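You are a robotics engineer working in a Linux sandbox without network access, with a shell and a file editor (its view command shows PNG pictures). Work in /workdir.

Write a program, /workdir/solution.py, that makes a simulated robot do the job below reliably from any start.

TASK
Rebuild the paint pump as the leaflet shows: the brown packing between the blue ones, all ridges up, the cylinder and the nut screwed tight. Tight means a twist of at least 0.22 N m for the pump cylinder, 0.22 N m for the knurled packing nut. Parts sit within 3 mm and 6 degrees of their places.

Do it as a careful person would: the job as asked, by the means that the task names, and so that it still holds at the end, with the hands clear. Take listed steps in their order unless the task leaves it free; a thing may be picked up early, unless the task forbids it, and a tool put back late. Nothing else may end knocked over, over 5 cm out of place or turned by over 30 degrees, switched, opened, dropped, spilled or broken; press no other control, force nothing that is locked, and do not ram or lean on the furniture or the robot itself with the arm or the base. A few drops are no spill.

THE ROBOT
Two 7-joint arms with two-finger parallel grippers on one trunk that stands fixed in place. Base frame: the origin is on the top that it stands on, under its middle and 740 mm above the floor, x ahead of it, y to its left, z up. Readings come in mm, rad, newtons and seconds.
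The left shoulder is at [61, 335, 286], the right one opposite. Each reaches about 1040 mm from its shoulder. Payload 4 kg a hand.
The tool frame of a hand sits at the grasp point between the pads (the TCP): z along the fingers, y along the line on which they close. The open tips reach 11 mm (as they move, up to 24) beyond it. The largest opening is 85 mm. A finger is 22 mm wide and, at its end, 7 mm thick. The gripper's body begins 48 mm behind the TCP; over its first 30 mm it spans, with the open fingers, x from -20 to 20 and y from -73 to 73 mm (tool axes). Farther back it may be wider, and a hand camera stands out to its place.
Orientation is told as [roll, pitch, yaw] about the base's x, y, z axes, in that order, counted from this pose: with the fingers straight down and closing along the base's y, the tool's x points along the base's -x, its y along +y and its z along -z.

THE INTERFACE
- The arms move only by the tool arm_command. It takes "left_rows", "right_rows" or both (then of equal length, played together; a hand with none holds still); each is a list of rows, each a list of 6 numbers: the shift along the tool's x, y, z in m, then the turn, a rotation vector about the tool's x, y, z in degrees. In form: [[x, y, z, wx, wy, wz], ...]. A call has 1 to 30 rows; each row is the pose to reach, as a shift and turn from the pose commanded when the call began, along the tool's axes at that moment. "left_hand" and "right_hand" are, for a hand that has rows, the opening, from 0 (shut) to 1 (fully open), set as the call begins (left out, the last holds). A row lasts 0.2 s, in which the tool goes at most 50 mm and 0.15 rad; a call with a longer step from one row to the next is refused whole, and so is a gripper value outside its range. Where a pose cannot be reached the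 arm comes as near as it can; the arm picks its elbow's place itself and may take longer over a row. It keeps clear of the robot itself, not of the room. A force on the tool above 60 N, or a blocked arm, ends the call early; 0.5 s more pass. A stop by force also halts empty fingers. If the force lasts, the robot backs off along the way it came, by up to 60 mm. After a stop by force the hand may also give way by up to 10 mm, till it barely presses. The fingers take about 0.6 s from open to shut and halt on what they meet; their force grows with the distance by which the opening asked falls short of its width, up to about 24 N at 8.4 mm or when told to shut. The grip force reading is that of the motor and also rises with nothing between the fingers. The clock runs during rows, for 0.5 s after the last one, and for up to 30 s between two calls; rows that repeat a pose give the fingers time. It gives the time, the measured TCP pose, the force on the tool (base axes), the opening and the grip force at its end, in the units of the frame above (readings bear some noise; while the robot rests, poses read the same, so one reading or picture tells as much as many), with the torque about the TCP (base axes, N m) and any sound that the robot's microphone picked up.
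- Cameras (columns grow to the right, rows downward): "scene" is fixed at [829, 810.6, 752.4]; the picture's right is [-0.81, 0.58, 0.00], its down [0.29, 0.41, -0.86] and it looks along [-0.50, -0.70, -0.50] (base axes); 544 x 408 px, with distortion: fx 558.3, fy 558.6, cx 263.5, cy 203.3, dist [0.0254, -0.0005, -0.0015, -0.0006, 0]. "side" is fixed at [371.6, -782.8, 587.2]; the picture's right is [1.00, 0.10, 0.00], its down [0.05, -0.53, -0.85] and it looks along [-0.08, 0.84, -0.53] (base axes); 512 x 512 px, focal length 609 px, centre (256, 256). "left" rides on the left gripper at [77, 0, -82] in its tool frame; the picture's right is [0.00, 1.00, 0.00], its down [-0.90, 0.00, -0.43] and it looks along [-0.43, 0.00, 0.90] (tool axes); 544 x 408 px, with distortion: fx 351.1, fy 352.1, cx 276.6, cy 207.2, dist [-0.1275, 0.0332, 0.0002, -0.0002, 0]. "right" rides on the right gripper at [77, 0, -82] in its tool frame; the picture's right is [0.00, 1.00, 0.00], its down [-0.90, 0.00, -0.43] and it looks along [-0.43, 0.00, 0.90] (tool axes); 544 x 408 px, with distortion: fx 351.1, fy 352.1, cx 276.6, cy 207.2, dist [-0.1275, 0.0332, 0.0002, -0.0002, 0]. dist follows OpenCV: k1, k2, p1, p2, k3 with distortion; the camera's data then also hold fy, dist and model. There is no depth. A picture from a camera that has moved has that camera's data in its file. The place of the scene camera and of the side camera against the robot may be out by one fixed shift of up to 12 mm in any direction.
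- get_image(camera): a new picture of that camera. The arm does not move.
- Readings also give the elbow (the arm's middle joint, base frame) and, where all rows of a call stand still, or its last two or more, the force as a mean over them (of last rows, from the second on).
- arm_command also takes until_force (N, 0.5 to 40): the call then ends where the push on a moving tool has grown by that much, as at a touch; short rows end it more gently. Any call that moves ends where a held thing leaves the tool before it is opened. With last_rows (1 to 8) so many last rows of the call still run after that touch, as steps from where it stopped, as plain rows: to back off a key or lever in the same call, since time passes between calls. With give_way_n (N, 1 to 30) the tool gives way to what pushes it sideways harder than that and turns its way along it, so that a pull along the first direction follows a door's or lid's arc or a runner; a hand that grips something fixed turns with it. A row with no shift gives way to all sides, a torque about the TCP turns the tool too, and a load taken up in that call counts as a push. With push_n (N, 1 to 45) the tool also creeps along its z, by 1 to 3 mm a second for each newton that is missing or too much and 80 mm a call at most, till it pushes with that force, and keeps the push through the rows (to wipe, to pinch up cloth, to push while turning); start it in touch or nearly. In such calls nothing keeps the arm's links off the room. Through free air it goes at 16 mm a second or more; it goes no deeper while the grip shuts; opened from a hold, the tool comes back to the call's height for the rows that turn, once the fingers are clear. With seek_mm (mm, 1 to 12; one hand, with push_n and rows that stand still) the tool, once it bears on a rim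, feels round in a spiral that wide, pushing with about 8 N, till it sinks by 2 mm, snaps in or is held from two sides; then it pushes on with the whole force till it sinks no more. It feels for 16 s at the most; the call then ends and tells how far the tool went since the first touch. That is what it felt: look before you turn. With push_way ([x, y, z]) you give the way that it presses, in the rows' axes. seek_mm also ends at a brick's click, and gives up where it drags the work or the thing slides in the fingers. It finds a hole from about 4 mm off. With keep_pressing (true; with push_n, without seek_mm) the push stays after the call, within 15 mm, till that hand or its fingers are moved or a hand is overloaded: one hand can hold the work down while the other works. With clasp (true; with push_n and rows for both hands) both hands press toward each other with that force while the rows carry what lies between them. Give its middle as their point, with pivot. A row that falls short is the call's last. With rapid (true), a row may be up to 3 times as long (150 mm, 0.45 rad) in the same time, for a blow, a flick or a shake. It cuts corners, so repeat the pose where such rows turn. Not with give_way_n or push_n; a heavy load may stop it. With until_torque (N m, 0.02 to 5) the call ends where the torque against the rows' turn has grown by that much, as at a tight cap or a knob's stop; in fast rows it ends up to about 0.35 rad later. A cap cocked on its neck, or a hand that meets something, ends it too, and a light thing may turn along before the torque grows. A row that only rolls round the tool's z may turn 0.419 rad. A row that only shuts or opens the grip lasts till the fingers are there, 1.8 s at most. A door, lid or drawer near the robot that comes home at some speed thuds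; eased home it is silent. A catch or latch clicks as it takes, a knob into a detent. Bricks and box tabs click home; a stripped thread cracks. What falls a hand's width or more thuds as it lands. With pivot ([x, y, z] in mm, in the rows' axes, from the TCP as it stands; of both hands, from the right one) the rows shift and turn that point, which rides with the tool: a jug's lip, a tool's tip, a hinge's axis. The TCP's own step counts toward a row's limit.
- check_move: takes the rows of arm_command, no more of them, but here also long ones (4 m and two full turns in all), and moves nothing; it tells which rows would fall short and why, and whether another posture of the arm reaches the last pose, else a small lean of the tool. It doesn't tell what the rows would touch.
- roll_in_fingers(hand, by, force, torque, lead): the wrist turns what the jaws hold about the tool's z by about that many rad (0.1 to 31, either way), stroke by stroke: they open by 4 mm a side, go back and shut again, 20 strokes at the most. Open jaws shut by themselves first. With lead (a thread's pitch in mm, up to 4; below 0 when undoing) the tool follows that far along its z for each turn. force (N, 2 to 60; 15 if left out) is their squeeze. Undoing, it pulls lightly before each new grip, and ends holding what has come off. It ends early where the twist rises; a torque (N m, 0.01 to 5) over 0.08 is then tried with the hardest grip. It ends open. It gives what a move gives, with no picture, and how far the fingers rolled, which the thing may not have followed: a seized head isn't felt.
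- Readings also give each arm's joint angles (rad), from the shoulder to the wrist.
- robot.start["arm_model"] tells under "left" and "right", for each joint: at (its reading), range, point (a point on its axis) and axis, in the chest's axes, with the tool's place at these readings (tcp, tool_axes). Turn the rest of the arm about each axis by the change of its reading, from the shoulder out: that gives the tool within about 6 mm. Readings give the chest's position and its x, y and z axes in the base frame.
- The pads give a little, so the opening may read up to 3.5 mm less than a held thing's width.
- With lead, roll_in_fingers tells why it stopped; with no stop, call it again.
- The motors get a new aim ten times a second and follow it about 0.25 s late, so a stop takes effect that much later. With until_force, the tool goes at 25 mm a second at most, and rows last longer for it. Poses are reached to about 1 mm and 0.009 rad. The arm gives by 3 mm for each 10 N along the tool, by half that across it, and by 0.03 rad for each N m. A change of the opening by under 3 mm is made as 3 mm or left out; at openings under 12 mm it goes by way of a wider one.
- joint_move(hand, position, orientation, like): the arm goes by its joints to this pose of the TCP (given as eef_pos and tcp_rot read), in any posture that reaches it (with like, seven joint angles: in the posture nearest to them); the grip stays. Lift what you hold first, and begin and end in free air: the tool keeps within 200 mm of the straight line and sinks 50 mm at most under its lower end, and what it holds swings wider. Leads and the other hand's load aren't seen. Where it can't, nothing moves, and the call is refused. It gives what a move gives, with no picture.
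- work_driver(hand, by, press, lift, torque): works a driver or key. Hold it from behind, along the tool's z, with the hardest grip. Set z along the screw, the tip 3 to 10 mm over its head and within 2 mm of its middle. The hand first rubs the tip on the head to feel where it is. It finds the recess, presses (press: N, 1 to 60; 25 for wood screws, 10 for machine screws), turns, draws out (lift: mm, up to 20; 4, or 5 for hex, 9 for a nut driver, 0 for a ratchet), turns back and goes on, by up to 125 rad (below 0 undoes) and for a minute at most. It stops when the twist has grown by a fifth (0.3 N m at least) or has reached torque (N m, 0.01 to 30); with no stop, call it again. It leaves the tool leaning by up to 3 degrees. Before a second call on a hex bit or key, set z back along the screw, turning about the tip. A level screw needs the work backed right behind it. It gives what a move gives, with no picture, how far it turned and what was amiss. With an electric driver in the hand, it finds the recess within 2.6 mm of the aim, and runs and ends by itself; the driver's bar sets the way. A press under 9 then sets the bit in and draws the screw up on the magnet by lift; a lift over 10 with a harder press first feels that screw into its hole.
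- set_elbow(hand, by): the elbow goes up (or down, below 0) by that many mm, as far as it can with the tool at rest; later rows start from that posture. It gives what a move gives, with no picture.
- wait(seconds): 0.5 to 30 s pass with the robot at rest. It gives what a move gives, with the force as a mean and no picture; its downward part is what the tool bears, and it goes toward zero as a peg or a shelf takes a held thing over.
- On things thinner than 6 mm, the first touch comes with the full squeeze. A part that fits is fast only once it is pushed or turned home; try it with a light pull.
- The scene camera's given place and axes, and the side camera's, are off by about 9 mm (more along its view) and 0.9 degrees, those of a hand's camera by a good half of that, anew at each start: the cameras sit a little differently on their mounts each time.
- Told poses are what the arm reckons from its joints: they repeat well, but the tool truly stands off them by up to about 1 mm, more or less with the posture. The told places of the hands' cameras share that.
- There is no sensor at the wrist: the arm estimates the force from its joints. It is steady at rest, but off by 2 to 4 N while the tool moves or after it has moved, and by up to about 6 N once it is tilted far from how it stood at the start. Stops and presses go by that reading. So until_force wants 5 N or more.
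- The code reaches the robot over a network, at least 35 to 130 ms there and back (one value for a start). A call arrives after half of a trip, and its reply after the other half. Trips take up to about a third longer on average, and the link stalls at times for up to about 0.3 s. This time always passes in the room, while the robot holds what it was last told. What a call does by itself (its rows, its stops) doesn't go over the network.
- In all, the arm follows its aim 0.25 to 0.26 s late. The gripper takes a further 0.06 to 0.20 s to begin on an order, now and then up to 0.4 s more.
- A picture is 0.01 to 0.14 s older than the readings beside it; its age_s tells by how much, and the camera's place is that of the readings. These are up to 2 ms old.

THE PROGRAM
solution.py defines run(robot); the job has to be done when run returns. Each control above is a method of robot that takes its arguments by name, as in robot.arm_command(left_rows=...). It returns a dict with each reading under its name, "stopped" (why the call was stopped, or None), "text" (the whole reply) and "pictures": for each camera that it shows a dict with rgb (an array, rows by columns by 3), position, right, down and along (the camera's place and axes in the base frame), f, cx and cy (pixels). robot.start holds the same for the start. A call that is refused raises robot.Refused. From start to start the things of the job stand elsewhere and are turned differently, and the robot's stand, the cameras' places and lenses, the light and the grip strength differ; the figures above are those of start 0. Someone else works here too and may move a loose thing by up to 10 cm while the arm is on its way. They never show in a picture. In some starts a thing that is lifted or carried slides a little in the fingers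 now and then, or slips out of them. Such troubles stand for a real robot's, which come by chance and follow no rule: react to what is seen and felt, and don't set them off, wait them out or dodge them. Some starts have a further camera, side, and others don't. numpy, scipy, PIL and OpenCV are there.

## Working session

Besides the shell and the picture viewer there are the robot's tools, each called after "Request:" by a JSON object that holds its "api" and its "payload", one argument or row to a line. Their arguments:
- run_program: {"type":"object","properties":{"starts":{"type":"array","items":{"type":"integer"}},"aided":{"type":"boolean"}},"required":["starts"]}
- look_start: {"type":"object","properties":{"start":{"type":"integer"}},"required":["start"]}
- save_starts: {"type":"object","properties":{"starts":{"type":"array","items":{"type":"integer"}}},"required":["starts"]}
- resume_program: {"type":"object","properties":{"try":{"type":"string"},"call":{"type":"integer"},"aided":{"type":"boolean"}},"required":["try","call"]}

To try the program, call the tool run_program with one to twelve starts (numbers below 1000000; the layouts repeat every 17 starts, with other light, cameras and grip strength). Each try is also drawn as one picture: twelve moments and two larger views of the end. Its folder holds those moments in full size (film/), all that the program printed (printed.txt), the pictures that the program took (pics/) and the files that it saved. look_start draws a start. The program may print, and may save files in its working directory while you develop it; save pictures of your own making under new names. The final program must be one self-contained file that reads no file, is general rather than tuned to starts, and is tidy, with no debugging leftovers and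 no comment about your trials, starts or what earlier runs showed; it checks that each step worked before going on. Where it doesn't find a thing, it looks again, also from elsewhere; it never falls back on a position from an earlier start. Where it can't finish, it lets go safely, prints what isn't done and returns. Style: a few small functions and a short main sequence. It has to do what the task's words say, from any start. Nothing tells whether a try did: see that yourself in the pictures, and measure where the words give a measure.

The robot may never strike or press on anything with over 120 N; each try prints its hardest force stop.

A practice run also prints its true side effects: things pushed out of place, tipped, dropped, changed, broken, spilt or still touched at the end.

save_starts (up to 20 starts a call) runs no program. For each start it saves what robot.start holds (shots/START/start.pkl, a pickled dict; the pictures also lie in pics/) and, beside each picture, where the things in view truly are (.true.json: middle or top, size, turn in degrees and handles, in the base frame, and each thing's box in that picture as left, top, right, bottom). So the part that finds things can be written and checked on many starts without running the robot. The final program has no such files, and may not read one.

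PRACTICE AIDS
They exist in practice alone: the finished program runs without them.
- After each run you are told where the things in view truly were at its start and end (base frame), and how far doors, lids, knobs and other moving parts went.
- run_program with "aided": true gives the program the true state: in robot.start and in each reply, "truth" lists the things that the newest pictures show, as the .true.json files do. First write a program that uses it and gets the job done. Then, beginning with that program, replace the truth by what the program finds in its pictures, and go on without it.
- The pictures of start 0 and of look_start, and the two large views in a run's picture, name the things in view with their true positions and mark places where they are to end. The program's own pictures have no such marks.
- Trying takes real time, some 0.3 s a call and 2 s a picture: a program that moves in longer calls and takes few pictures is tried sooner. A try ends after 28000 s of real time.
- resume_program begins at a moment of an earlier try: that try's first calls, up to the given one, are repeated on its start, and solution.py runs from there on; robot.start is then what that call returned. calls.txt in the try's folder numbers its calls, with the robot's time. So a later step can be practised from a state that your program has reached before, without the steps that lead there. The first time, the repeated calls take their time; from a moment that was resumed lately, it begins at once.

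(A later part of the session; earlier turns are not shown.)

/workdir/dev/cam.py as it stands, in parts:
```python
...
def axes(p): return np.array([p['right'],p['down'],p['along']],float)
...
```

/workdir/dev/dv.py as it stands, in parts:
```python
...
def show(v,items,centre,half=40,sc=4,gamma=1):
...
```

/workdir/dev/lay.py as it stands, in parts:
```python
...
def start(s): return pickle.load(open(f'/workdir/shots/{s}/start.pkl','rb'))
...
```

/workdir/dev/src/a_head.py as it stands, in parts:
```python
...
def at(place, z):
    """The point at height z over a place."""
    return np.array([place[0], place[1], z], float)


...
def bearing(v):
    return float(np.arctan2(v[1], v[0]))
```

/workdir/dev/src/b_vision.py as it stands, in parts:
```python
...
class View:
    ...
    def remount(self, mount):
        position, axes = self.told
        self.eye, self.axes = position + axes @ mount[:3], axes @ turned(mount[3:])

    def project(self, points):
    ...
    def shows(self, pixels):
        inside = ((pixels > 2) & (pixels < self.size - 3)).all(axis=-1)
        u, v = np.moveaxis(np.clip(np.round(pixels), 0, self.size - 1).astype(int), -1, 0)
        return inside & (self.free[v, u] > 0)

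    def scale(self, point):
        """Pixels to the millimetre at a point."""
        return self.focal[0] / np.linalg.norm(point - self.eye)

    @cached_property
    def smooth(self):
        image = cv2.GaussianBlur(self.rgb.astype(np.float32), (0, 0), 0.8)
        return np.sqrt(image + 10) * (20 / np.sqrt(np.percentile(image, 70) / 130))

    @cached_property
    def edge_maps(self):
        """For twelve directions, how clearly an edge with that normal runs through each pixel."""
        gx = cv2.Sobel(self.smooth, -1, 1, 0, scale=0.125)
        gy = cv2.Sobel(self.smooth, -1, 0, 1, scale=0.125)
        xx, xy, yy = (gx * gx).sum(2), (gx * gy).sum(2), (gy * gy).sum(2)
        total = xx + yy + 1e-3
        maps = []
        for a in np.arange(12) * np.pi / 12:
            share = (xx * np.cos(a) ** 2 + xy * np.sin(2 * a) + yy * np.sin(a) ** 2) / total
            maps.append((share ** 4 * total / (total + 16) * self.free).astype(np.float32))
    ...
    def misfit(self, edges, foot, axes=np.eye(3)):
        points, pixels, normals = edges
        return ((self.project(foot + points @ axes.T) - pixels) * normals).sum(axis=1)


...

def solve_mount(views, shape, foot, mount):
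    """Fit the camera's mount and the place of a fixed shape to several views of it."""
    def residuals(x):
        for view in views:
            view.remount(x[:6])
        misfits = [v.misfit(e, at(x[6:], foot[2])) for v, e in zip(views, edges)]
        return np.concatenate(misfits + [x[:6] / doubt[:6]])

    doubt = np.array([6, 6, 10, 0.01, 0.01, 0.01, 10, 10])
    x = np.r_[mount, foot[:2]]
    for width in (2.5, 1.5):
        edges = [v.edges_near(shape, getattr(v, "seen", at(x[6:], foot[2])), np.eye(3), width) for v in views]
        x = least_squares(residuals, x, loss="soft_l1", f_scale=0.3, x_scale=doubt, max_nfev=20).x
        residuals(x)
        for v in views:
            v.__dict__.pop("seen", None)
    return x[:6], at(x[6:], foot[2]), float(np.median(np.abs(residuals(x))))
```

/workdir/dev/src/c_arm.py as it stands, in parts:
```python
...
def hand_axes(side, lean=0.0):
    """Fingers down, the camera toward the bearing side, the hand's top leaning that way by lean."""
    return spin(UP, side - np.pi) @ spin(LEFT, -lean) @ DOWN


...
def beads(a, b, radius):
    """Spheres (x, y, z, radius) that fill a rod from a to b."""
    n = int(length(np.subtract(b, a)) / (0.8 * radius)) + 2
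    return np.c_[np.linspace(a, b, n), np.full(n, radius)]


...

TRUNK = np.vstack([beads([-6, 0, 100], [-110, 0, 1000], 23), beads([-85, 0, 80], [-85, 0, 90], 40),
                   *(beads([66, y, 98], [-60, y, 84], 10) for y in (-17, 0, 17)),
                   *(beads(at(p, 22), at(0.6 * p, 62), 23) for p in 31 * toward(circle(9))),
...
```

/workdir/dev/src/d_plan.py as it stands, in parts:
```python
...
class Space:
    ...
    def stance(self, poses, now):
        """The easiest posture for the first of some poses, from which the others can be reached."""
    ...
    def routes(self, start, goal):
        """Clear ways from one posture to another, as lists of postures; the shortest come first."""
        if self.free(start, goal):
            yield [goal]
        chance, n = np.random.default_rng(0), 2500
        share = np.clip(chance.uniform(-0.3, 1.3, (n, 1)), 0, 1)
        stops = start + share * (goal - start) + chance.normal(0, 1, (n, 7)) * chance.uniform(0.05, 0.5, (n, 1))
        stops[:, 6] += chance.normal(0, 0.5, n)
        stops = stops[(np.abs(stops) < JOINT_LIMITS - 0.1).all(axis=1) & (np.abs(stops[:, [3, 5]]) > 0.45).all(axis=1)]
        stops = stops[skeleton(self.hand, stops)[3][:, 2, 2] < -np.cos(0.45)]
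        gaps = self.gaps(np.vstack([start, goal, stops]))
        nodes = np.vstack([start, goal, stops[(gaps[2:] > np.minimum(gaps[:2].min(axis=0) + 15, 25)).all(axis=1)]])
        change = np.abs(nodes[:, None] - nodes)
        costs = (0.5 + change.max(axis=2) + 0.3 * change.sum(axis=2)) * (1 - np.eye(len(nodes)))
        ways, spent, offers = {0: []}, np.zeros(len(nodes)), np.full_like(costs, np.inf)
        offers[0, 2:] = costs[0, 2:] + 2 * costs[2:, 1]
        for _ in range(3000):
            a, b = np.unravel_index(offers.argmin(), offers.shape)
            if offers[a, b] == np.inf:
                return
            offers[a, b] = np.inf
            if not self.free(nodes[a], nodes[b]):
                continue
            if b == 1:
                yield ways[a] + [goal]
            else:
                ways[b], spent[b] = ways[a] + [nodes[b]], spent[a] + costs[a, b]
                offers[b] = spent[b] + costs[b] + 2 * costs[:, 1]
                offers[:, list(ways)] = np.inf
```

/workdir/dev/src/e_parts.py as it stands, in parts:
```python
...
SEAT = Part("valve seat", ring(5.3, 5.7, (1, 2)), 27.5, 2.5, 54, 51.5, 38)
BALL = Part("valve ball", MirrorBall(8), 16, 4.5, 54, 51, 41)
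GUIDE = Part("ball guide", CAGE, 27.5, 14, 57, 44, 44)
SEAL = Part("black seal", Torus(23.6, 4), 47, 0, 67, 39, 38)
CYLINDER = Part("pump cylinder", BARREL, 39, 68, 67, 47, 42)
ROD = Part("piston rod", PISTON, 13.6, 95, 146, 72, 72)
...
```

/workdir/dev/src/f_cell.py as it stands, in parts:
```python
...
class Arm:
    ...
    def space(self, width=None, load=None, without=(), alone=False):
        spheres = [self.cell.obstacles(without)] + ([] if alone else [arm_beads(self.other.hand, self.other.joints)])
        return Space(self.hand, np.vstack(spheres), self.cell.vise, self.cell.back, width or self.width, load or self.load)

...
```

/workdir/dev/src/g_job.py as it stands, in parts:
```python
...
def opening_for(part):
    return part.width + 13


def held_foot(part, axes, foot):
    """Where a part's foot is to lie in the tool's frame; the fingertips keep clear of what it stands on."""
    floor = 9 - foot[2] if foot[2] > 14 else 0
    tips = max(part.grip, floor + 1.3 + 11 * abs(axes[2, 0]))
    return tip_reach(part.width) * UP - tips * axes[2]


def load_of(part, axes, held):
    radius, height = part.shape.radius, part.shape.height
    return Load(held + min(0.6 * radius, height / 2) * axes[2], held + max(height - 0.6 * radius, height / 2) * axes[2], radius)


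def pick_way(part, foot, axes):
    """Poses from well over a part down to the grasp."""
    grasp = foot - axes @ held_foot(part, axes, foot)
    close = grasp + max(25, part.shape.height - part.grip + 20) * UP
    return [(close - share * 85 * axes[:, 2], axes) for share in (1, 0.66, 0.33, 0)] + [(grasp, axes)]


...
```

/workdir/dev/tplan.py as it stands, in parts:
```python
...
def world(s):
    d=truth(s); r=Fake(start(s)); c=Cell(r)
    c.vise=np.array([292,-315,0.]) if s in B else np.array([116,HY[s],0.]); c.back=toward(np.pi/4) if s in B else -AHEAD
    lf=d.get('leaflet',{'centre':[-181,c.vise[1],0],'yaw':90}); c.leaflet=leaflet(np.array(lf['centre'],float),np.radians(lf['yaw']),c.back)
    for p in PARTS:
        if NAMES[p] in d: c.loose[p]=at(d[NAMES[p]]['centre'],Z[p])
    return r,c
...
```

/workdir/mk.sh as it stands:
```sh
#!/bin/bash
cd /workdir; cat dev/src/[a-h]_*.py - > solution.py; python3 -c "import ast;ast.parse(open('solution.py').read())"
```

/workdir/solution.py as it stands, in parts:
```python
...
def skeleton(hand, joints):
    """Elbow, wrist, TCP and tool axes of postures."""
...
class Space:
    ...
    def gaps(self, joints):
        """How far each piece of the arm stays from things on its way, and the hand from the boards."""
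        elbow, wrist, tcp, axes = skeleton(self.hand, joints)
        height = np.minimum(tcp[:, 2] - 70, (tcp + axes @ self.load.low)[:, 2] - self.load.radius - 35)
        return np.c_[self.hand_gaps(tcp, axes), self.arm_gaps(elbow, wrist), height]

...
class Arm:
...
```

```bash
cd /workdir && kill 3398; cat dev/lay.py dev/view.py dev/dv.py; cat dev/old/x_exp.py | head -150; python3 dev/view.py 3 1 'shots/7/pics/*.png'
```

```text
import json,glob,pickle,numpy as np
def truth(s):
    d={}
    for f in sorted(glob.glob(f'/workdir/shots/{s}/pics/*.true.json')):
        for t in json.load(open(f))['things']:
            n=t['name']
            if n=='blue packing':
                n='blue1' if 'blue1' not in d or d['blue1']['centre']==t['centre'] else 'blue2'
            d[n]=t
    return d
def start(s): return pickle.load(open(f'/workdir/shots/{s}/start.pkl','rb'))
if __name__=='__main__':
    for s in range(17):
        d=truth(s); st=start(s)
        f=lambda n:'%s(%d,%d,%d°)'%(n.split()[-1][:4] if n!='packing board' else 'pb',*d[n]['centre'][:2],d[n]['yaw']) if n in d else n[:4]+'?'
        print(s,*[f(n) for n in('valve parts board','packing board','pump cylinder','knurled packing nut','leaflet')],'L',np.round(st['left_eef_pos']).astype(int),'R',np.round(st['right_eef_pos']).astype(int),'cam',np.round(st['pictures']['scene']['position']).astype(int))
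import pickle,cv2,numpy as np,sys,glob
def mont(ims,cols=3,scale=1):
    h=max(i.shape[0] for i in ims); w=max(i.shape[1] for i in ims)
    ims=[cv2.copyMakeBorder(i,0,h-i.shape[0],0,w-i.shape[1],cv2.BORDER_CONSTANT) for i in ims]
    while len(ims)%cols: ims.append(ims[0]*0)
    m=np.vstack([np.hstack(ims[i:i+cols]) for i in range(0,len(ims),cols)])
    return cv2.resize(m,None,fx=scale,fy=scale,interpolation=cv2.INTER_CUBIC if scale>1 else cv2.INTER_AREA) if scale!=1 else m
if __name__=='__main__':
    fs=sorted(sum([glob.glob(a) for a in sys.argv[3:]],[]))
    ims=[]
    for f in fs:
        im=cv2.imread(f) if f.endswith('png') else pickle.load(open(f,'rb'))[0]['rgb'][:,:,::-1].copy()
        cv2.putText(im,f.split('/')[-1][:-4],(4,14),0,.5,(0,255,255),1); ims.append(im)
    cv2.imwrite('/tmp/m.png',mont(ims,int(sys.argv[1]),float(sys.argv[2])))
import sys,glob,pickle; sys.path.insert(0,'/workdir'); sys.path.insert(0,'/workdir/dev')
from solution import *
from view import mont
np.set_printoptions(precision=2,suppress=True,linewidth=200)
def load(run,k,mount=None):
    f=glob.glob(f'/workdir/runs/{run:03d}_*/p{k:03d}_*.pkl')[0]; p,r,s,m=pickle.load(open(f,'rb')); h=f.split('_')[-2]
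    if h not in SHOULDER: return View(p)
    class C:
        state=s
        def picture(self,h): return p
    a=Arm.__new__(Arm); a.cell=C(); a.hand=h; a.mount=m[h] if mount is None else mount
    try: return a.look()
    except Exception as e: raise
def show(v,items,centre,half=40,sc=4,gamma=1):
    u,w=np.round(v.project(centre)).astype(int)
    im=cv2.getRectSubPix(v.rgb[:,:,::-1].copy(),(2*half+1,2*half+1),(float(u),float(w)))
    im=cv2.resize(im,None,fx=sc,fy=sc,interpolation=cv2.INTER_CUBIC)
    if gamma!=1: im=((im/255.)**gamma*255).astype(np.uint8)
    for sh,fx in items:
        _,px,_=v.trace(sh,fx[0],fx[1]); px=px[v.shows(px)]
        for q in (px-[u-half,w-half]+.5)*sc-.5: cv2.circle(im,tuple(np.round(q).astype(int).tolist()),1,(255,0,255),-1)
    return im

import pickle, time
class Cell:
    def __init__(self, robot):
        self.robot, self.state, self.n, self.t0 = robot, robot.start, 0, time.time()
        self.arms = {h: Arm(self, h) for h in SHOULDER}
    def call(self, name, **k):
        self.state = r = getattr(self.robot, name)(**k)
        h = self.h = k.get('hand') or ('left' if 'left_rows' in k else 'right' if 'right_rows' in k else getattr(self,'h','left'))
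        extra = [l for l in r['text'].split('\n') if l.strip() and not l.startswith(('left_', 'right_', 'chest', 'clock', 'left joints allow', 'right joints allow'))]
        print(f"{time.time()-self.t0:5.0f} {r['clock']:6.1f} {name[:5]} {h[0]}", r[h+'_eef_pos'], r[h+'_tcp_rot'], 'w', r[h+'_gripper_width'], r[h+'_finger_force'], 'F', r[h+'_force'], 'T', r[h+'_ft_torque'], 'q', np.round(r[h+'_joint angles'],2).tolist(), *[e[:110] for e in extra])
        return r
    def picture(self, cam):
        r = self.robot.get_image(camera=cam); self.n += 1; self.truth = r.get('truth')
        pickle.dump((r['pictures'][cam], {k: v for k, v in r.items() if k != 'pictures'}, {k: v for k, v in self.state.items() if k != 'pictures'}, {h: a.mount for h, a in self.arms.items()}), open(f'p{self.n:03d}_{cam}_.pkl', 'wb'))
        print('      picture', self.n, cam)
        return r['pictures'][cam]
def jm(arm, tcp, axes, sw=0.):
    q0 = arm.joints
    qs = [q for s in sw + np.array([0, .2, -.2, .4, -.4]) for f in ((1, 1), (-1, 1), (1, -1), (-1, -1)) if (q := posture(arm.hand, tcp, axes, s, f)) is not None]
    q = min(qs[:4], key=lambda q: np.abs(q - q0).sum())
    print('like', q.round(2))
    arm.cell.call('joint_move', hand=arm.hand, position=tcp.tolist(), orientation=Rotation.from_matrix(axes @ DOWN).as_euler('xyz').tolist(), like=q.tolist())
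    arm.aim = tcp, axes
def aim(point, dist, axes, off=(0, 0)):
    along = unit(np.array([-.43 - .9 * off[1], off[0], .9 - .43 * off[1]]))
    return point - axes @ (along * dist + CAMERA)
def ring(r_in, r_out, h): return Shape([(r_in, 0), (r_out, 0), (r_out, h), (r_in, h)], [1, 2, 3])
HOUSING = Shape([(6.25, 10), (25.7, 10), (25.7, 37.3), (18, 38), (17.9, 54.2), (14.7, 53.3), (14.6, 38.5), (6.25, 38.5)], [2, 4, 5, 7])
def calibrate(arm, foot, side):
    views = []
    for dist, ds, off in ((300, 0, (0, 0)), (160, 0, (0, 0)), (170, .9, (.35, -.1)), (260, .9, (-.4, -.3)), (250, -.9, (.4, -.3)), (160, -.9, (-.3, -.1))):
        axes = hand_axes(side + ds)
        arm.move(aim(at(foot, 45), dist, axes, off), axes, step=45, hold=2)
        v = arm.look()
        fx = locate(v, HOUSING, foot, 35 if not views else 15, rise=16 if len(views) < 2 else 4)
        v.seen = fx.foot; views.append(v)
        arm.mount, foot, res = solve_mount(views, HOUSING, foot if len(views) > 1 else at(fx.foot, 0), arm.mount)
        print('cal', fx.foot.round(2), round(fx.score, 2), arm.mount[:3].round(2), np.degrees(arm.mount[3:]).round(2), foot.round(2), round(res, 3))
    return foot

SEAT=Shape([(5.3,0),(13.85,0),(13.85,5.7),(5.3,5.7)],[1,2])
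GUIDE=Shape([(9.15,0),(13.85,0),(13.85,23),(9.15,23),(0,22.9),(0,20),(9.15,20)],[1,2,3],[(13.85,1,22)])
def tips(arm, place, z, w): return at(place, z + tip_reach(w))
def inhand(arm, shape, foot_local, rise=1., lean=.03):
    v = arm.look()
    fx = locate(v, shape, v.tcp + v.tool_axes @ foot_local, 3, rise, lean)
    loc = (fx.foot - v.tcp) @ v.tool_axes
    print('in hand', loc.round(2), np.degrees(fx.axes[:2,2]).round(1), round(fx.score,2))
    return loc
def see(arm, shape, foot, reach=5, rise=1., lean=0.):
    v = arm.look(); fx = locate(v, shape, foot, reach, rise, lean)
    print('seen', fx.foot.round(2), np.degrees(fx.axes[:2,2]).round(1), round(fx.score,2)); return fx.foot

BALL=MirrorBall(8); SEAL=Torus(23.6,4)
ROD=Shape([(0,0),(10,0),(10,16),(6.8,16),(6.8,119.7),(5,122),(0,122)],[4,5])
SOCKET=Shape([(0,0),(16,0),(16,20),(10.8,20),(10.8,15),(7,15),(7,120),(0,120)],[2,3])
def pick(L, shape, P, ax, tipz, w, squeeze=0, up=130):
    L.move(at(L.aim[0], max(up, L.aim[0][2])))
    L.move(at(P, max(up, L.aim[0][2])), ax, step=45, opening=w+12)
    L.move(tips(L,P,P[2]+shape.height+25,w),ax)
    P=see(L,shape,P,rise=0)
    L.settle(tips(L,P,tipz,w),step=8,within=.6)
    L.grip(squeeze,4); L.look()
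    loc=(P-L.tcp)@L.axes; print(loc)
    L.move(L.aim[0]+[0,0,12],step=4)
    L.move(at(P,up))
    return loc
CYL=Shape([(20,0),(24.6,0),(24.6,15),(19.5,20.5),(19.6,84),(17.9,86),(17.9,104),(15.3,104),(14.5,103),(14.5,80),(11,78),(11,20),(20,20)],[2,3,4,6])
NUT=Shape([(20,0),(25,0),(25,18),(15,19),(15,26),(8.2,26),(8.2,16),(20,16)],[1,2,4,5])
def ring(h): return Shape([(7.4,0),(13.87,0),(13.87,h),(7.4,h)],[1,2,3])
GREEN,PACK,BRASS=ring(4),ring(3.6),ring(7)
RODTOP=Shape([(0,0),(6.8,0),(6.8,7.7),(5,10),(0,10)],[2,3])
```

View /tmp/m.png

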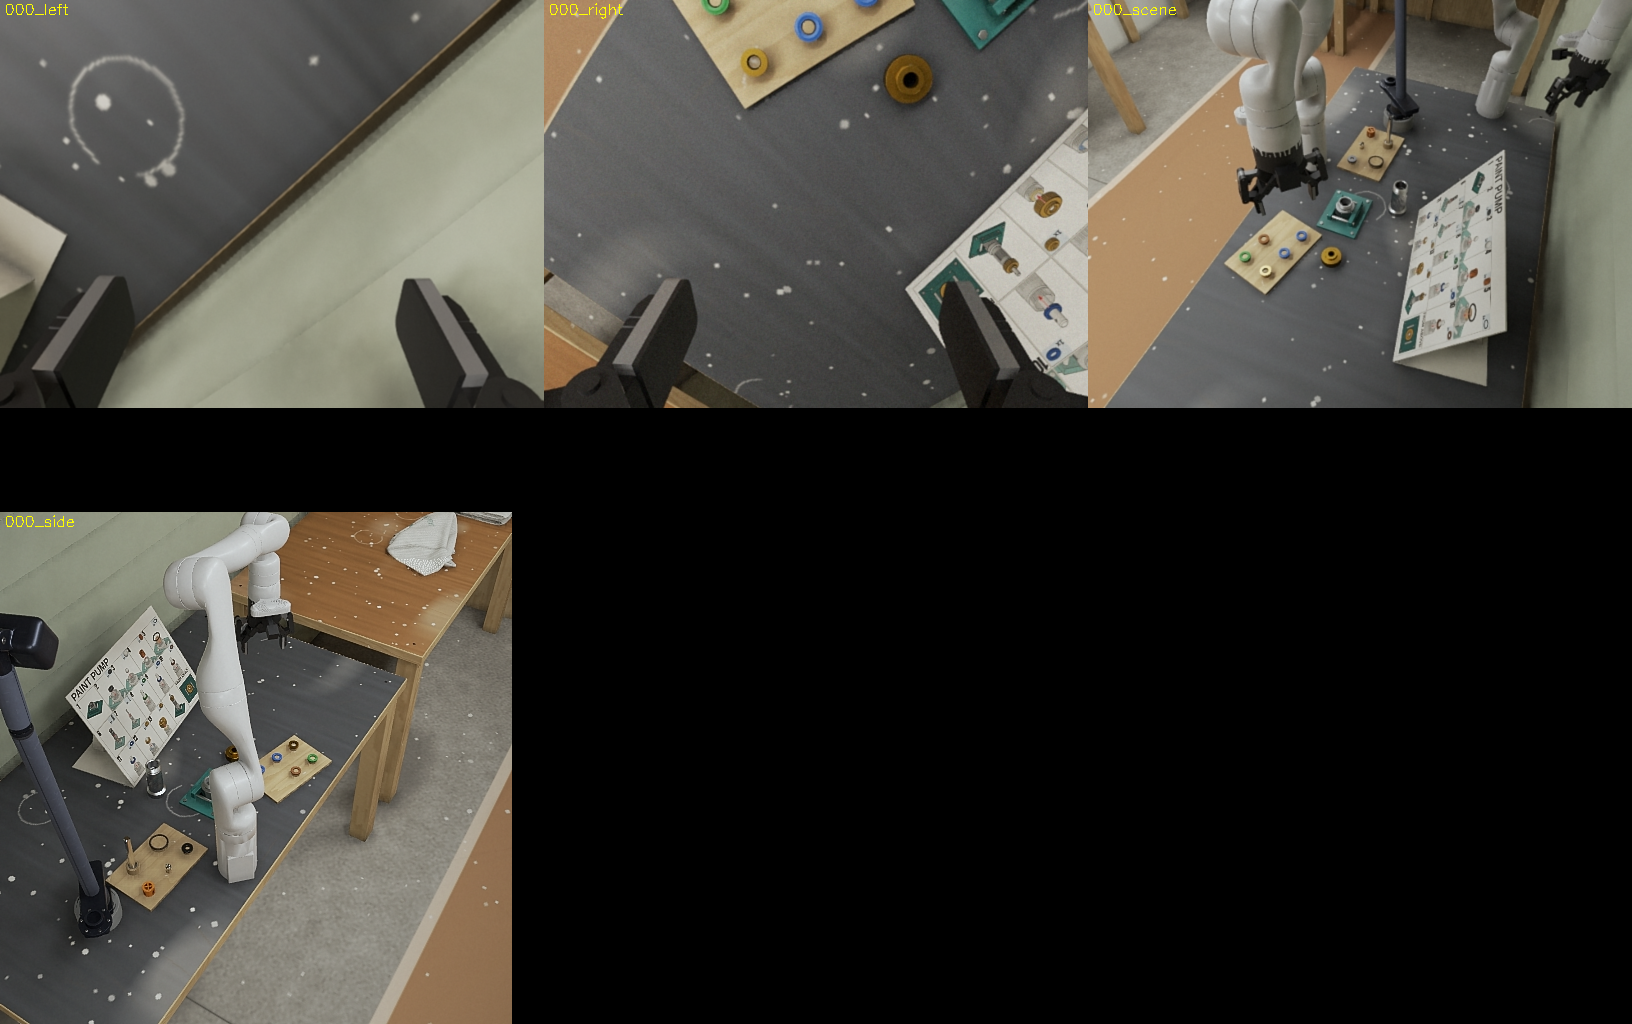

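```bash
cd /workdir && ./mk.sh </dev/null && cat > /tmp/t1.py <<'E'
import sys; sys.path.insert(0,'/workdir/dev')
from tplan import *
for s in map(int,sys.argv[1:]):
    r,c=world(s); print('start',s,{h:(a.tcp.round(),a.joints.round(1)) for h,a in c.arms.items()})
    for p in (SEAT,BALL,GUIDE,SEAL,CYLINDER,ROD):
        foot=c.loose[p]; print(p.name,foot.round())
        for arm in c.arms.values():
            o=[]
            for lean in (0,-.12,.12,-.24,.24,.36,-.36):
                held=held_foot(p,hand_axes(0,lean),foot); load=load_of(p,hand_axes(0,lean),held)
                st=arm.stance(arm.space(opening_for(p),load,[p],alone=True),lambda ax:pick_way(p,foot,ax),[lean])
                o.append(round(float(st.cost),1))
                if st.cost<np.inf and st.cost==min(o+[st.cost]) or round(float(st.cost),1)==min(o): b=st
            print('   ',arm.hand,o, None if b.joints is None else (b.joints.round(1), round(bearing(b.axes[:,0]),1)))
        c.loose.pop(p)
E
python3 /tmp/t1.py 7 11 4
```

```text
start 7 {'left': (array([364., 257., 244.]), array([-1.8, -0.6, -1.4,  2. , -0.6,  1.3, -2.6])), 'right': (array([ 459., -494.,  322.]), array([ 0.2,  0.4,  0.9,  1.5, -0.3,  1.4, -2.5]))}
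valve seat [ 122. -222.   19.]
    left [3.8, 4.6, 2.3, 4.7, 1.4, 1.5, 3.9] (array([-1.5, -0.7, -2.7,  1.6, -0.6,  1. , -1.6]), 0.8)
    right [inf, inf, inf, inf, inf, inf, inf] None
valve ball [  76. -169.   18.]
    left [5.3, 4.1, 2.2, 4.7, 2.3, 1.8, 5.3] (array([-1.6, -0.8, -2.7,  1.3, -0.6,  1.4, -0.7]), -0.3)
    right [inf, inf, inf, inf, inf, inf, inf] None
ball guide [  30. -116.    9.]
    left [inf, 14.7, 12.5, 15.6, 10.5, 2.8, 2.4] (array([-0.6, -0.9, -2. ,  1.5, -0.5,  1.3, -1.6]), 0.3)
    right [inf, 11.1, inf, 8.6, 8.7, 3.8, 3.8] (array([ 0.1, -0.5, -1.8,  2.3, -0.2,  0.9, -1.7]), 0.0)
black seal [ 156. -158.   19.]
    left [2.1, 3.8, 1.4, 4.4, 1.3, 1.4, 4.5] (array([-1.6, -0.8, -2.5,  1.5, -0.7,  1.3, -0.7]), 0.0)
    right [inf, inf, inf, 3.9, 2.0, 1.4, 3.1] (array([ 0.7,  0.3, -0. ,  2.2, -0.2,  1. , -0.3]), 0.3)
pump cylinder [ 336. -177.    0.]
    left [1.2, 1.2, 1.1, 1.3, 1.4, 1.3, 1.3] (array([-1.8, -0.7, -2.5,  1.2, -0.5,  1.4, -1.5]), 0.8)
    right [0.9, 0.9, 0.8, 1.1, 0.8, 0.8, 1.3] (array([ 0.2,  0.4, -0. ,  1.8, -0.2,  1.3, -0.6]), -0.5)
piston rod [ 99. -89.   9.]
    left [1.5, 1.5, 1.0, 1.5, 0.9, 0.9, 1.6] (array([-1.2, -0.3, -2.1,  1.9, -0.7,  1.1, -1.4]), 0.8)
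    right [1.1, 1.2, 1.1, 1.4, 1.1, 1.1, 2.3] (array([ 0.9,  0.1,  0. ,  2. , -0.3,  1.3, -0.8]), 0.0)
start 11 {'left': (array([364., 258., 244.]), array([-1.8, -0.5, -1.5,  2. , -0.5,  1.2, -2.7])), 'right': (array([ 340., -490.,  360.]), array([-0.4,  0. ,  0.1,  1.7, -0. ,  1.5, -2.6]))}
valve seat [ 114. -237.   19.]
    left [inf, inf, 5.8, inf, 2.2, 1.7, 7.5] (array([-1.7, -0.7, -2.7,  1.5, -0.7,  1.1, -1.3]), 0.5)
    right [inf, inf, inf, inf, inf, inf, inf] None
valve ball [  84. -174.   18.]
    left [3.8, 5.2, 2.4, 5.8, 2.5, 2.1, 6.3] (array([-1.6, -0.9, -2.8,  1.2, -0.5,  1.5, -0.5]), -0.5)
    right [inf, inf, inf, inf, inf, inf, inf] None
ball guide [  54. -111.    9.]
    left [11.7, 9.4, 9.2, 8.7, 9.8, 5.1, 4.6] (array([-0.6, -0.9, -1.9,  1.6, -0.5,  1.2, -1.5]), 0.3)
    right [inf, 7.0, inf, 10.0, 12.3, 14.2, 14.2] (array([-0.4, -0.4, -1.8,  2.3, -0.4,  0.9, -2.2]), -1.0)
black seal [ 165. -186.   19.]
    left [1.7, 3.7, 1.5, 4.9, 1.5, 1.6, 5.1] (array([-1.6, -0.8, -2.5,  1.2, -0.6,  1.4, -0.6]), -0.3)
    right [inf, inf, inf, 7.9, 6.6, 1.8, 3.2] (array([ 0.1,  0.3, -0.5,  2.3, -0.1,  0.9, -0.5]), 0.0)
pump cylinder [ 292. -121.    0.]
    left [1.1, 1.2, 1.3, 1.3, 1.5, 1.8, 1.5] (array([-1.6, -0.6, -2.4,  1.4, -0.4,  1.3, -1.5]), 0.8)
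    right [0.9, 1.1, 0.9, 1.2, 0.9, 1.0, 1.4] (array([ 0.4,  0.1,  0. ,  2.1, -0.3,  1. , -1.6]), -1.3)
piston rod [ 128. -104.    9.]
    left [1.1, 1.4, 1.0, 1.4, 0.9, 0.9, 1.5] (array([-1.4, -0.3, -2.3,  1.8, -0.7,  1.1, -1.4]), 0.8)
    right [1.0, 1.0, 0.9, 1.2, 1.0, 1.0, 1.4] (array([ 1.1, -0.1, -0. ,  2.1, -0.1,  1.1, -1.5]), -0.5)
start 4 {'left': (array([363., 258., 267.]), array([-1.8, -0.7, -1.3,  1.9, -0.6,  1.5, -2.5])), 'right': (array([ 449., -503.,  267.]), array([ 0.1,  0.4,  0.7,  1.6, -0.2,  1.2, -2.5]))}
valve seat [ 144. -212.   19.]
    left [2.6, 2.9, 1.6, 2.8, 1.4, 2.2, 2.6] (array([-1.6, -0.6, -2.7,  1.6, -0.6,  1. , -1.6]), 0.8)
    right [inf, inf, inf, inf, inf, 2.3, 4.4] (array([1. , 0.3, 0. , 2.3, 0. , 1. , 0. ]), 1.0)
valve ball [  90. -167.   18.]
    left [2.7, 3.9, 2.4, 4.5, 1.8, 1.8, 5.1] (array([-1.7, -0.7, -2.7,  1.5, -0.6,  1.3, -0.8]), 0.0)
    right [inf, inf, inf, inf, inf, 6.3, 8.3] (array([ 1. ,  0.2, -0. ,  2.3, -0.2,  1. , -0.3]), 0.5)
ball guide [  36. -123.    9.]
    left [inf, 11.0, 9.6, 12.8, 7.7, 2.6, 2.5] (array([-0.7, -1. , -2. ,  1.5, -0.5,  1.3, -1.6]), 0.3)
    right [inf, inf, inf, inf, inf, 3.5, 3.7] (array([2.2, 0.3, 0. , 2.2, 0.3, 0.9, 0.5]), 2.9)
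black seal [ 168. -144.   19.]
    left [2.2, 3.4, 1.5, 4.5, 1.8, 2.5, 6.0] (array([-1.6, -0.7, -2.7,  1.5, -0.4,  1.1, -0.7]), -0.3)
    right [inf, 5.6, 3.9, 5.6, 3.8, 3.9, 5.7] (array([1. , 0.3, 0. , 2.2, 0. , 0.9, 0. ]), 1.0)
pump cylinder [269. -99.   0.]
    left [1.0, 1.1, 1.0, 1.4, 0.9, 0.9, 1.4] (array([-1.5, -0.4, -2.1,  1.9, -0.9,  1.1, -1.5]), 1.3)
    right [0.9, 1.0, 0.8, 1.2, 0.8, 0.8, 1.4] (array([ 0.4,  0.3,  0. ,  1.9, -0.3,  1.2, -0.8]), -0.5)
piston rod [100. -85.   9.]
    left [1.4, 1.6, 1.1, 1.6, 1.0, 1.0, 1.6] (array([-1.2, -0.3, -2.1,  1.9, -0.7,  1.1, -1.4]), 0.8)
    right [1.0, 1.1, 1.0, 1.3, 1.0, 1.0, 1.5] (array([ 0.8,  0. ,  0. ,  2.1, -0.3,  1.2, -1. ]), -0.3)
```

```bash
cd /workdir && git init -q . 2>/dev/null; mv dev/src/g_job.py dev/src/h_job.py; mv dev/src/x_exp.py dev/old/x_exp2.py
python3 - <<'E'
import re
p='/workdir/dev/src/c_arm.py'; s=open(p).read()
s=s.replace('''TRUNK = np.vstack([beads([-6, 0, 100], [-110, 0, 1000], 23), beads([-85, 0, 80], [-85, 0, 90], 40),
''','''# The mast with a fence behind it, so that the arms pass in front; its foot; the arms' own feet.
TRUNK = np.vstack([beads([-6, 0, 100], [-110, 0, 1000], 23), beads([-85, 0, 80], [-85, 0, 90], 40),
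                   *(beads([x, 0, 300], [x - 60, 0, 800], 40) for x in (-120, -260)),
''')
open(p,'w').write(s)
p='/workdir/dev/src/d_plan.py'; s=open(p).read()
s=s.replace("for _ in range(3000):","for _ in range(600):")
open(p,'w').write(s)
p='/workdir/dev/src/b_vision.py'; s=open(p).read()
i=s.index('def solve_mount')
s=s[:i]+'''def solve_mount(views, edges, mount, foot):
    """Fit the camera's mount and the place of a thing on the bench to its edges in several views."""
    def residuals(x):
        for view in views:
            view.remount(x[:6])
        return np.concatenate([v.misfit(e, at(x[6:], 0)) for v, e in zip(views, edges)] + [x[:6] / doubt[:6]])

    doubt = np.array([6, 6, 10, 0.01, 0.01, 0.01, 10, 10])
    x = least_squares(residuals, np.r_[mount, foot[:2]], loss="soft_l1", f_scale=0.3, x_scale=doubt, max_nfev=25).x
    return x[:6], at(x[6:], 0), float(np.median(np.abs(residuals(x))))
'''
s=s.replace('''    def scale(self, point):''','''    def colours(self, points):
        """The colours at some points; NaN where they don't show."""
        pixels = self.project(points)
        u, v = np.moveaxis(np.clip(np.round(pixels), 0, self.size - 1).astype(int), -1, 0)
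        return np.where(self.shows(pixels)[..., None], self.blurred[v, u], np.nan)

    def scale(self, point):''')
s=s.replace('''    @cached_property
    def smooth(self):
        image = cv2.GaussianBlur(self.rgb.astype(np.float32), (0, 0), 0.8)
        return np.sqrt(image + 10) * (20 / np.sqrt(np.percentile(image, 70) / 130))
''','''    @cached_property
    def blurred(self):
        return cv2.GaussianBlur(self.rgb.astype(np.float32), (0, 0), 0.8) + 5

    @cached_property
    def smooth(self):
        return np.sqrt(self.blurred + 5) * (20 / np.sqrt(np.percentile(self.blurred, 70) / 135))
''')
open(p,'w').write(s)
E
./mk.sh </dev/null; (timeout 500 python3 -u dev/tplan.py 7 11 3 > /tmp/a.txt 2>&1 &) ; timeout 500 python3 -u dev/tplan.py 4 5 13 > /tmp/b.txt 2>&1; sleep 5; cat /tmp/a.txt /tmp/b.txt
```

```text
start 7 []
  first right 1.0 1 [ 0.1 -0.  -0.   2.3 -0.   0.9 -1.6] 0
  first left 1.6 2 [-1.6 -1.  -2.5  0.7 -0.4  1.4 -0.8] 2
  valve seat l lean -0.00 cost 5.1 pick 3.3 n1 [-1.6 -0.7 -2.9  1.3 -0.2  1.1 -0.8] place 1.2 n1 [-1.8 -1.1 -2.7  0.6 -0.4  1.4 -0.8]  park [ -80. -572.  320.] n0
  valve ball l lean 0.12 cost 4.4 pick 1.8 n1 [-1.5 -0.7 -2.9  1.4 -0.2  1.2 -0.5] place 1.2 n1 [-1.8 -1.1 -2.6  0.7 -0.6  1.4 -1.5] 
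  ball guide r lean 0.36 cost 11.6 pick 3.8 n1 [-1.6 -0.3  2.2  2.3  0.6  1.   0.3] place 1.4 n2 [0.3 0.4 0.  2.2 0.2 0.9 0.3]  park [302. 190. 320.] n1
  black seal l lean -0.00 cost 4.9 pick 2.0 n1 [-1.6 -0.6 -2.9  1.6 -0.2  1.  -1.2] place 1.4 n1 [-1.8 -1.1 -2.7  0.6 -0.4  1.5 -1.3]  park [ -38. -697.  320.] n1
  p cylinder r lean -0.00 cost 2.6 pick 0.8 n2 [ 0.5  0.1  0.   2.  -0.   1.   0. ] place 0.3 n1 [ 0.1 -0.  -0.   2.3 -0.   0.9 -0.1]  park [329.  61. 320.] n1
  time 10 path 33
start 11 []
  first right 0.8 1 [ 0.1 -0.  -0.   2.3 -0.   0.9 -1.6] 0
  first left 1.6 2 [-1.6 -1.  -2.5  0.7 -0.4  1.4 -0.8] 3
  valve seat l lean 0.24 cost 7.6 pick 2.0 n1 [-1.5 -0.7 -2.7  1.5 -0.6  1.  -1.7] place 0.9 n1 [-1.8 -1.  -2.6  0.9 -0.7  1.3 -1.6]  park [ -12. -600.  320.] n0
  ball guide r lean -0.12 cost 11.3 pick 7.3 n3 [-0.4 -0.4 -1.8  2.3 -0.4  0.9 -2.2] place 0.9 n2 [-1.9 -0.4 -1.9  2.4 -0.4  0.7 -1.5]  park [302. 190. 320.] n1
  black seal l lean -0.00 cost 4.3 pick 1.4 n1 [-1.5 -0.7 -2.7  1.5 -0.3  1.1 -0.9] place 1.2 n1 [-1.8 -1.1 -2.7  0.6 -0.4  1.5 -0.8]  park [ -12. -600.  320.] n1
  p cylinder r lean -0.00 cost 2.6 pick 0.9 n2 [ 0.7  0.1  0.   2.  -0.   1.  -1.3] place 0.3 n1 [ 0.1 -0.  -0.   2.3 -0.   0.9 -1.4]  park [302. 190. 320.] n1
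  time 11 path 33
start 3 []
  first right 0.9 1 [-0.2 -0.  -0.   2.3 -0.3  0.9 -1.5] 0
  first left 1.6 2 [-1.6 -1.  -2.5  0.7 -0.4  1.4 -0.8] 3
  valve seat l lean 0.12 cost 5.4 pick 1.7 n1 [-1.6 -0.7 -2.7  1.3 -0.5  1.1 -1.6] place 0.9 n1 [-1.8 -1.1 -2.6  0.7 -0.6  1.4 -1.5]  park [ -12. -600.  320.] n0
  valve ball l lean 0.12 cost 4.4 pick 2.0 n1 [-1.6 -0.6 -2.9  1.4 -0.3  1.1 -1.2] place 1.1 n1 [-1.8 -1.1 -2.6  0.7 -0.6  1.4 -1.5] 
  ball guide r lean 0.36 cost 13.3 pick 5.6 n2 [-1.8 -0.4  2.   2.3  0.6  1.1 -0. ] place 1.4 n2 [ 0.   0.4  0.   2.1 -0.   1.  -0. ]  park [302. 190. 320.] n1
  black seal l lean -0.00 cost 4.7 pick 1.8 n1 [-1.5 -0.7 -2.7  1.5 -0.3  1.  -1.1] place 1.3 n1 [-1.8 -1.1 -2.7  0.6 -0.4  1.5 -1.1]  park [  60. -710.  320.] n1
  !! pump cylinder the left arm finds no clear way
  piston rod r lean -0.00 cost 2.7 pick 1.1 n2 [ 0.8 -0.2 -0.6  2.2 -0.1  1.1  0. ] place 0.4 n1 [ 0.7 -0.2  0.5  2.   0.1  1.3  0. ]  park [399.  -9. 320.] n1
  time 18 path 29
start 4 []
  first right 0.9 1 [ 0.1 -0.  -0.   2.3 -0.   0.9 -1.6] 0
  first left 1.6 2 [-1.8 -1.  -2.5  0.7 -0.8  1.5 -1.7] 2
  valve seat l lean -0.00 cost 4.1 pick 2.3 n1 [-1.6 -0.7 -2.9  1.4 -0.2  1.1 -1.8] place 1.3 n1 [-1.8 -1.1 -2.7  0.6 -0.4  1.4 -1.6]  park [ -12. -600.  320.] n0
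  ball guide l lean 0.24 cost 11.7 pick 7.3 n1 [-1.5 -0.7 -2.9  1.5 -0.3  1.2 -0.5] place 1.2 n1 [-1.8 -1.  -2.6  0.9 -0.7  1.3 -1.6] 
  p cylinder r lean -0.00 cost 2.6 pick 0.8 n2 [ 0.8  0.1  0.   2.  -0.   1.  -1.4] place 0.3 n1 [ 0.1 -0.  -0.   2.3 -0.   0.9 -1.4]  park [302. 190. 320.] n1
  time 8 path 26
start 5 []
  first right 0.9 1 [-0.2 -0.  -0.   2.3 -0.3  0.9 -1.5] 0
  first left 1.4 2 [-1.7 -0.9 -2.4  0.9  2.5 -1.3  0.4] 2
  valve seat l lean -0.00 cost 5.5 pick 3.3 n1 [-1.6 -0.7 -2.9  1.4  3.  -1.1  0.8] place 1.6 n1 [-1.8 -1.2 -2.5  0.6  2.6 -1.5  0.8]  park [ -12. -600.  320.] n0
  valve ball l lean -0.00 cost 5.3 pick 4.3 n1 [-1.5 -0.5 -2.9  1.7  3.  -1.  -0.5] place 1.8 n1 [-1.8 -1.2 -2.5  0.6  2.6 -1.5 -0.5] 
  ball guide l lean -0.00 cost 8.9 pick 7.8 n1 [-1.4 -0.4 -2.8  1.9  3.  -0.9  0.3] place 2.1 n1 [-1.8 -1.1 -2.5  0.6  2.6 -1.5  0.3] 
  !! pump cylinder the left arm finds no clear way
  piston rod r lean -0.00 cost 2.4 pick 0.9 n3 [ 1.2  0.   0.   2.  -0.   1.1 -1.4] place 0.4 n2 [ 0.1 -0.2 -0.   2.  -0.   1.3 -1.4]  park [399.  -9. 320.] n1
  time 15 path 24
start 13 []
  first right 0.7 1 [ 1.4  0.3  0.   1.9 -0.   1.   1.5] 0
  first left 1.1 1 [ 1.2  0.1 -0.   2.2 -0.3  0.9 -1.5] 1
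  valve seat l lean -0.00 cost 2.8 pick 1.0 n1 [1.2 0.4 0.  1.8 0.  0.9 0.3] place 1.3 n1 [ 1.4  0.3 -0.   2.3  0.   0.6 -1.6]  park [ 389. -520.  320.] n0
  ball guide l lean 0.12 cost 3.5 pick 1.3 n1 [ 1.1  0.7  0.   1.3 -0.1  1.2 -1.3] place 0.6 n1 [ 1.3  0.3 -0.   2.2 -0.2  0.6 -1.4] 
  !! green gland the right arm finds no clear way
  !! lower blue packing the right arm finds no clear way
  !! brown packing the right arm finds no clear way
  !! upper blue packing the right arm finds no clear way
  !! brass gland the right arm finds no clear way
  !! packing nut the right arm finds no clear way
  time 53 path 17
```

```bash
cd /workdir && cat > /tmp/t2.py <<'E'
import sys; sys.path.insert(0,'/workdir/dev')
import tplan; from tplan import *
import solution
def why(sp,start,end):
    share=np.linspace(0,1,12)[:,None]; way=start+share*(end-start)
    _,_,tcp,axes=skeleton(sp.hand,way)
    print('start',start.round(2),'end',end.round(2)); print(np.c_[tcp,np.arccos(-axes[:,2,2])*100,sp.gaps(way)].round().astype(int))
old=Arm.travel; seen=[0]
def travel(self,st):
    try: old(self,st)
    except Trouble:
        if st.joints is not None and seen[0]<1: why(self.space(),self.joints,st.joints); print(self.other.tcp, self.other.joints); seen[0]+=1
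        raise SystemExit
Arm.travel=travel
src=open('/workdir/dev/tplan.py').read(); exec(src[src.index("if __name__"):])
E
timeout 200 python3 /tmp/t2.py 3 | tail -18 & timeout 200 python3 /tmp/t2.py 13 >/tmp/b.txt; wait; tail -16 /tmp/b.txt; python3 dev/view.py 2 1 'shots/13/pics/*s*.png'
```

```text
  valve seat l lean 0.12 cost 5.4 pick 1.7 n1 [-1.6 -0.7 -2.7  1.3 -0.5  1.1 -1.6] place 0.9 n1 [-1.8 -1.1 -2.6  0.7 -0.6  1.4 -1.5]  park [ -12. -600.  320.] n0
  valve ball l lean 0.12 cost 4.4 pick 2.0 n1 [-1.6 -0.6 -2.9  1.4 -0.3  1.1 -1.2] place 1.1 n1 [-1.8 -1.1 -2.6  0.7 -0.6  1.4 -1.5] 
  ball guide r lean 0.36 cost 13.3 pick 5.6 n2 [-1.8 -0.4  2.   2.3  0.6  1.1 -0. ] place 1.4 n2 [ 0.   0.4  0.   2.1 -0.   1.  -0. ]  park [302. 190. 320.] n1
  black seal l lean -0.00 cost 4.7 pick 1.8 n1 [-1.5 -0.7 -2.7  1.5 -0.3  1.  -1.1] place 1.3 n1 [-1.8 -1.1 -2.7  0.6 -0.4  1.5 -1.1]  park [  60. -710.  320.] n1
start [-1.81 -1.1  -2.65  0.53 -0.43  1.56 -1.1 ] end [ 0.09 -0.46 -2.56  1.29 -0.24  1.46 -1.09]
[[ 292 -315  163    0  127   60   84  342   58  116  284   93]
 [ 190 -331  184    1   23   16   80  370   48   20  289  114]
 [  89 -329  203    2  -75  -56  -23  391   -4  -62  289  133]
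 [  -9 -311  222    3  -22  -56   21  405  -57  -55  282  152]
 [-100 -277  239    3   76   18  117  411  -34  -52  271  169]
 [-182 -230  255    3  137   60  202  410   -8  -78  254  185]
 [-253 -171  270    3   77   60  134  401   32  -56  231  200]
 [-311 -103  283    3    8   13   77  386   58  -64  205  213]
 [-356  -29  295    3  -25   -5   60  364   58  -61  176  225]
 [-386   49  305    2   15    1   94  337   58    6  145  235]
 [-402  128  313    1   77   46  149  307   58   71  113  243]
 [-404  206  320    0  140   60  209  274   58  134   83  250]]
[  60. -710.  320.] [-1.57  0.18  0.    1.62 -0.    1.34 -0.  ]
                   169                  251                  217]
 [                 582                 -172                  273                    5                  119                   60                  184                  490                   58
                   107                  276                  203]
 [                 576                  -76                  257                    7                   61                   36                  140                  501                   58
                    41                  297                  187]
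 [                 551                   20                  239                    8                  -12                   -9                  121                  504                   58
                   -31                  315                  169]
 [                 507                  114                  219                    9                  -16                    8                  141                  499                   58
                   -99                  328                  149]
 [                 444                  201                  198                   10                   58                   60                  194                  487                   41
                   -44                  336                  128]
 [                 364                  276                  175                   11                  129                   60                  166                  466                   52
                    19                  340                  105]
 [                 268                  337                  151                   12                   57                   60                  118                  440                   58
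                    20                  339                   81]]
[399.41  -9.41 320.  ] [ 0.79  0.41 -0.    1.29  0.    1.44 -1.3 ]/tmp/t2.py:7: RuntimeWarning: invalid value encountered in arccos
  print('start',start.round(2),'end',end.round(2)); print(np.c_[tcp,np.arccos(-axes[:,2,2])*100,sp.gaps(way)].round().astype(int))
/tmp/t2.py:7: RuntimeWarning: invalid value encountered in cast
  print('start',start.round(2),'end',end.round(2)); print(np.c_[tcp,np.arccos(-axes[:,2,2])*100,sp.gaps(way)].round().astype(int))
```

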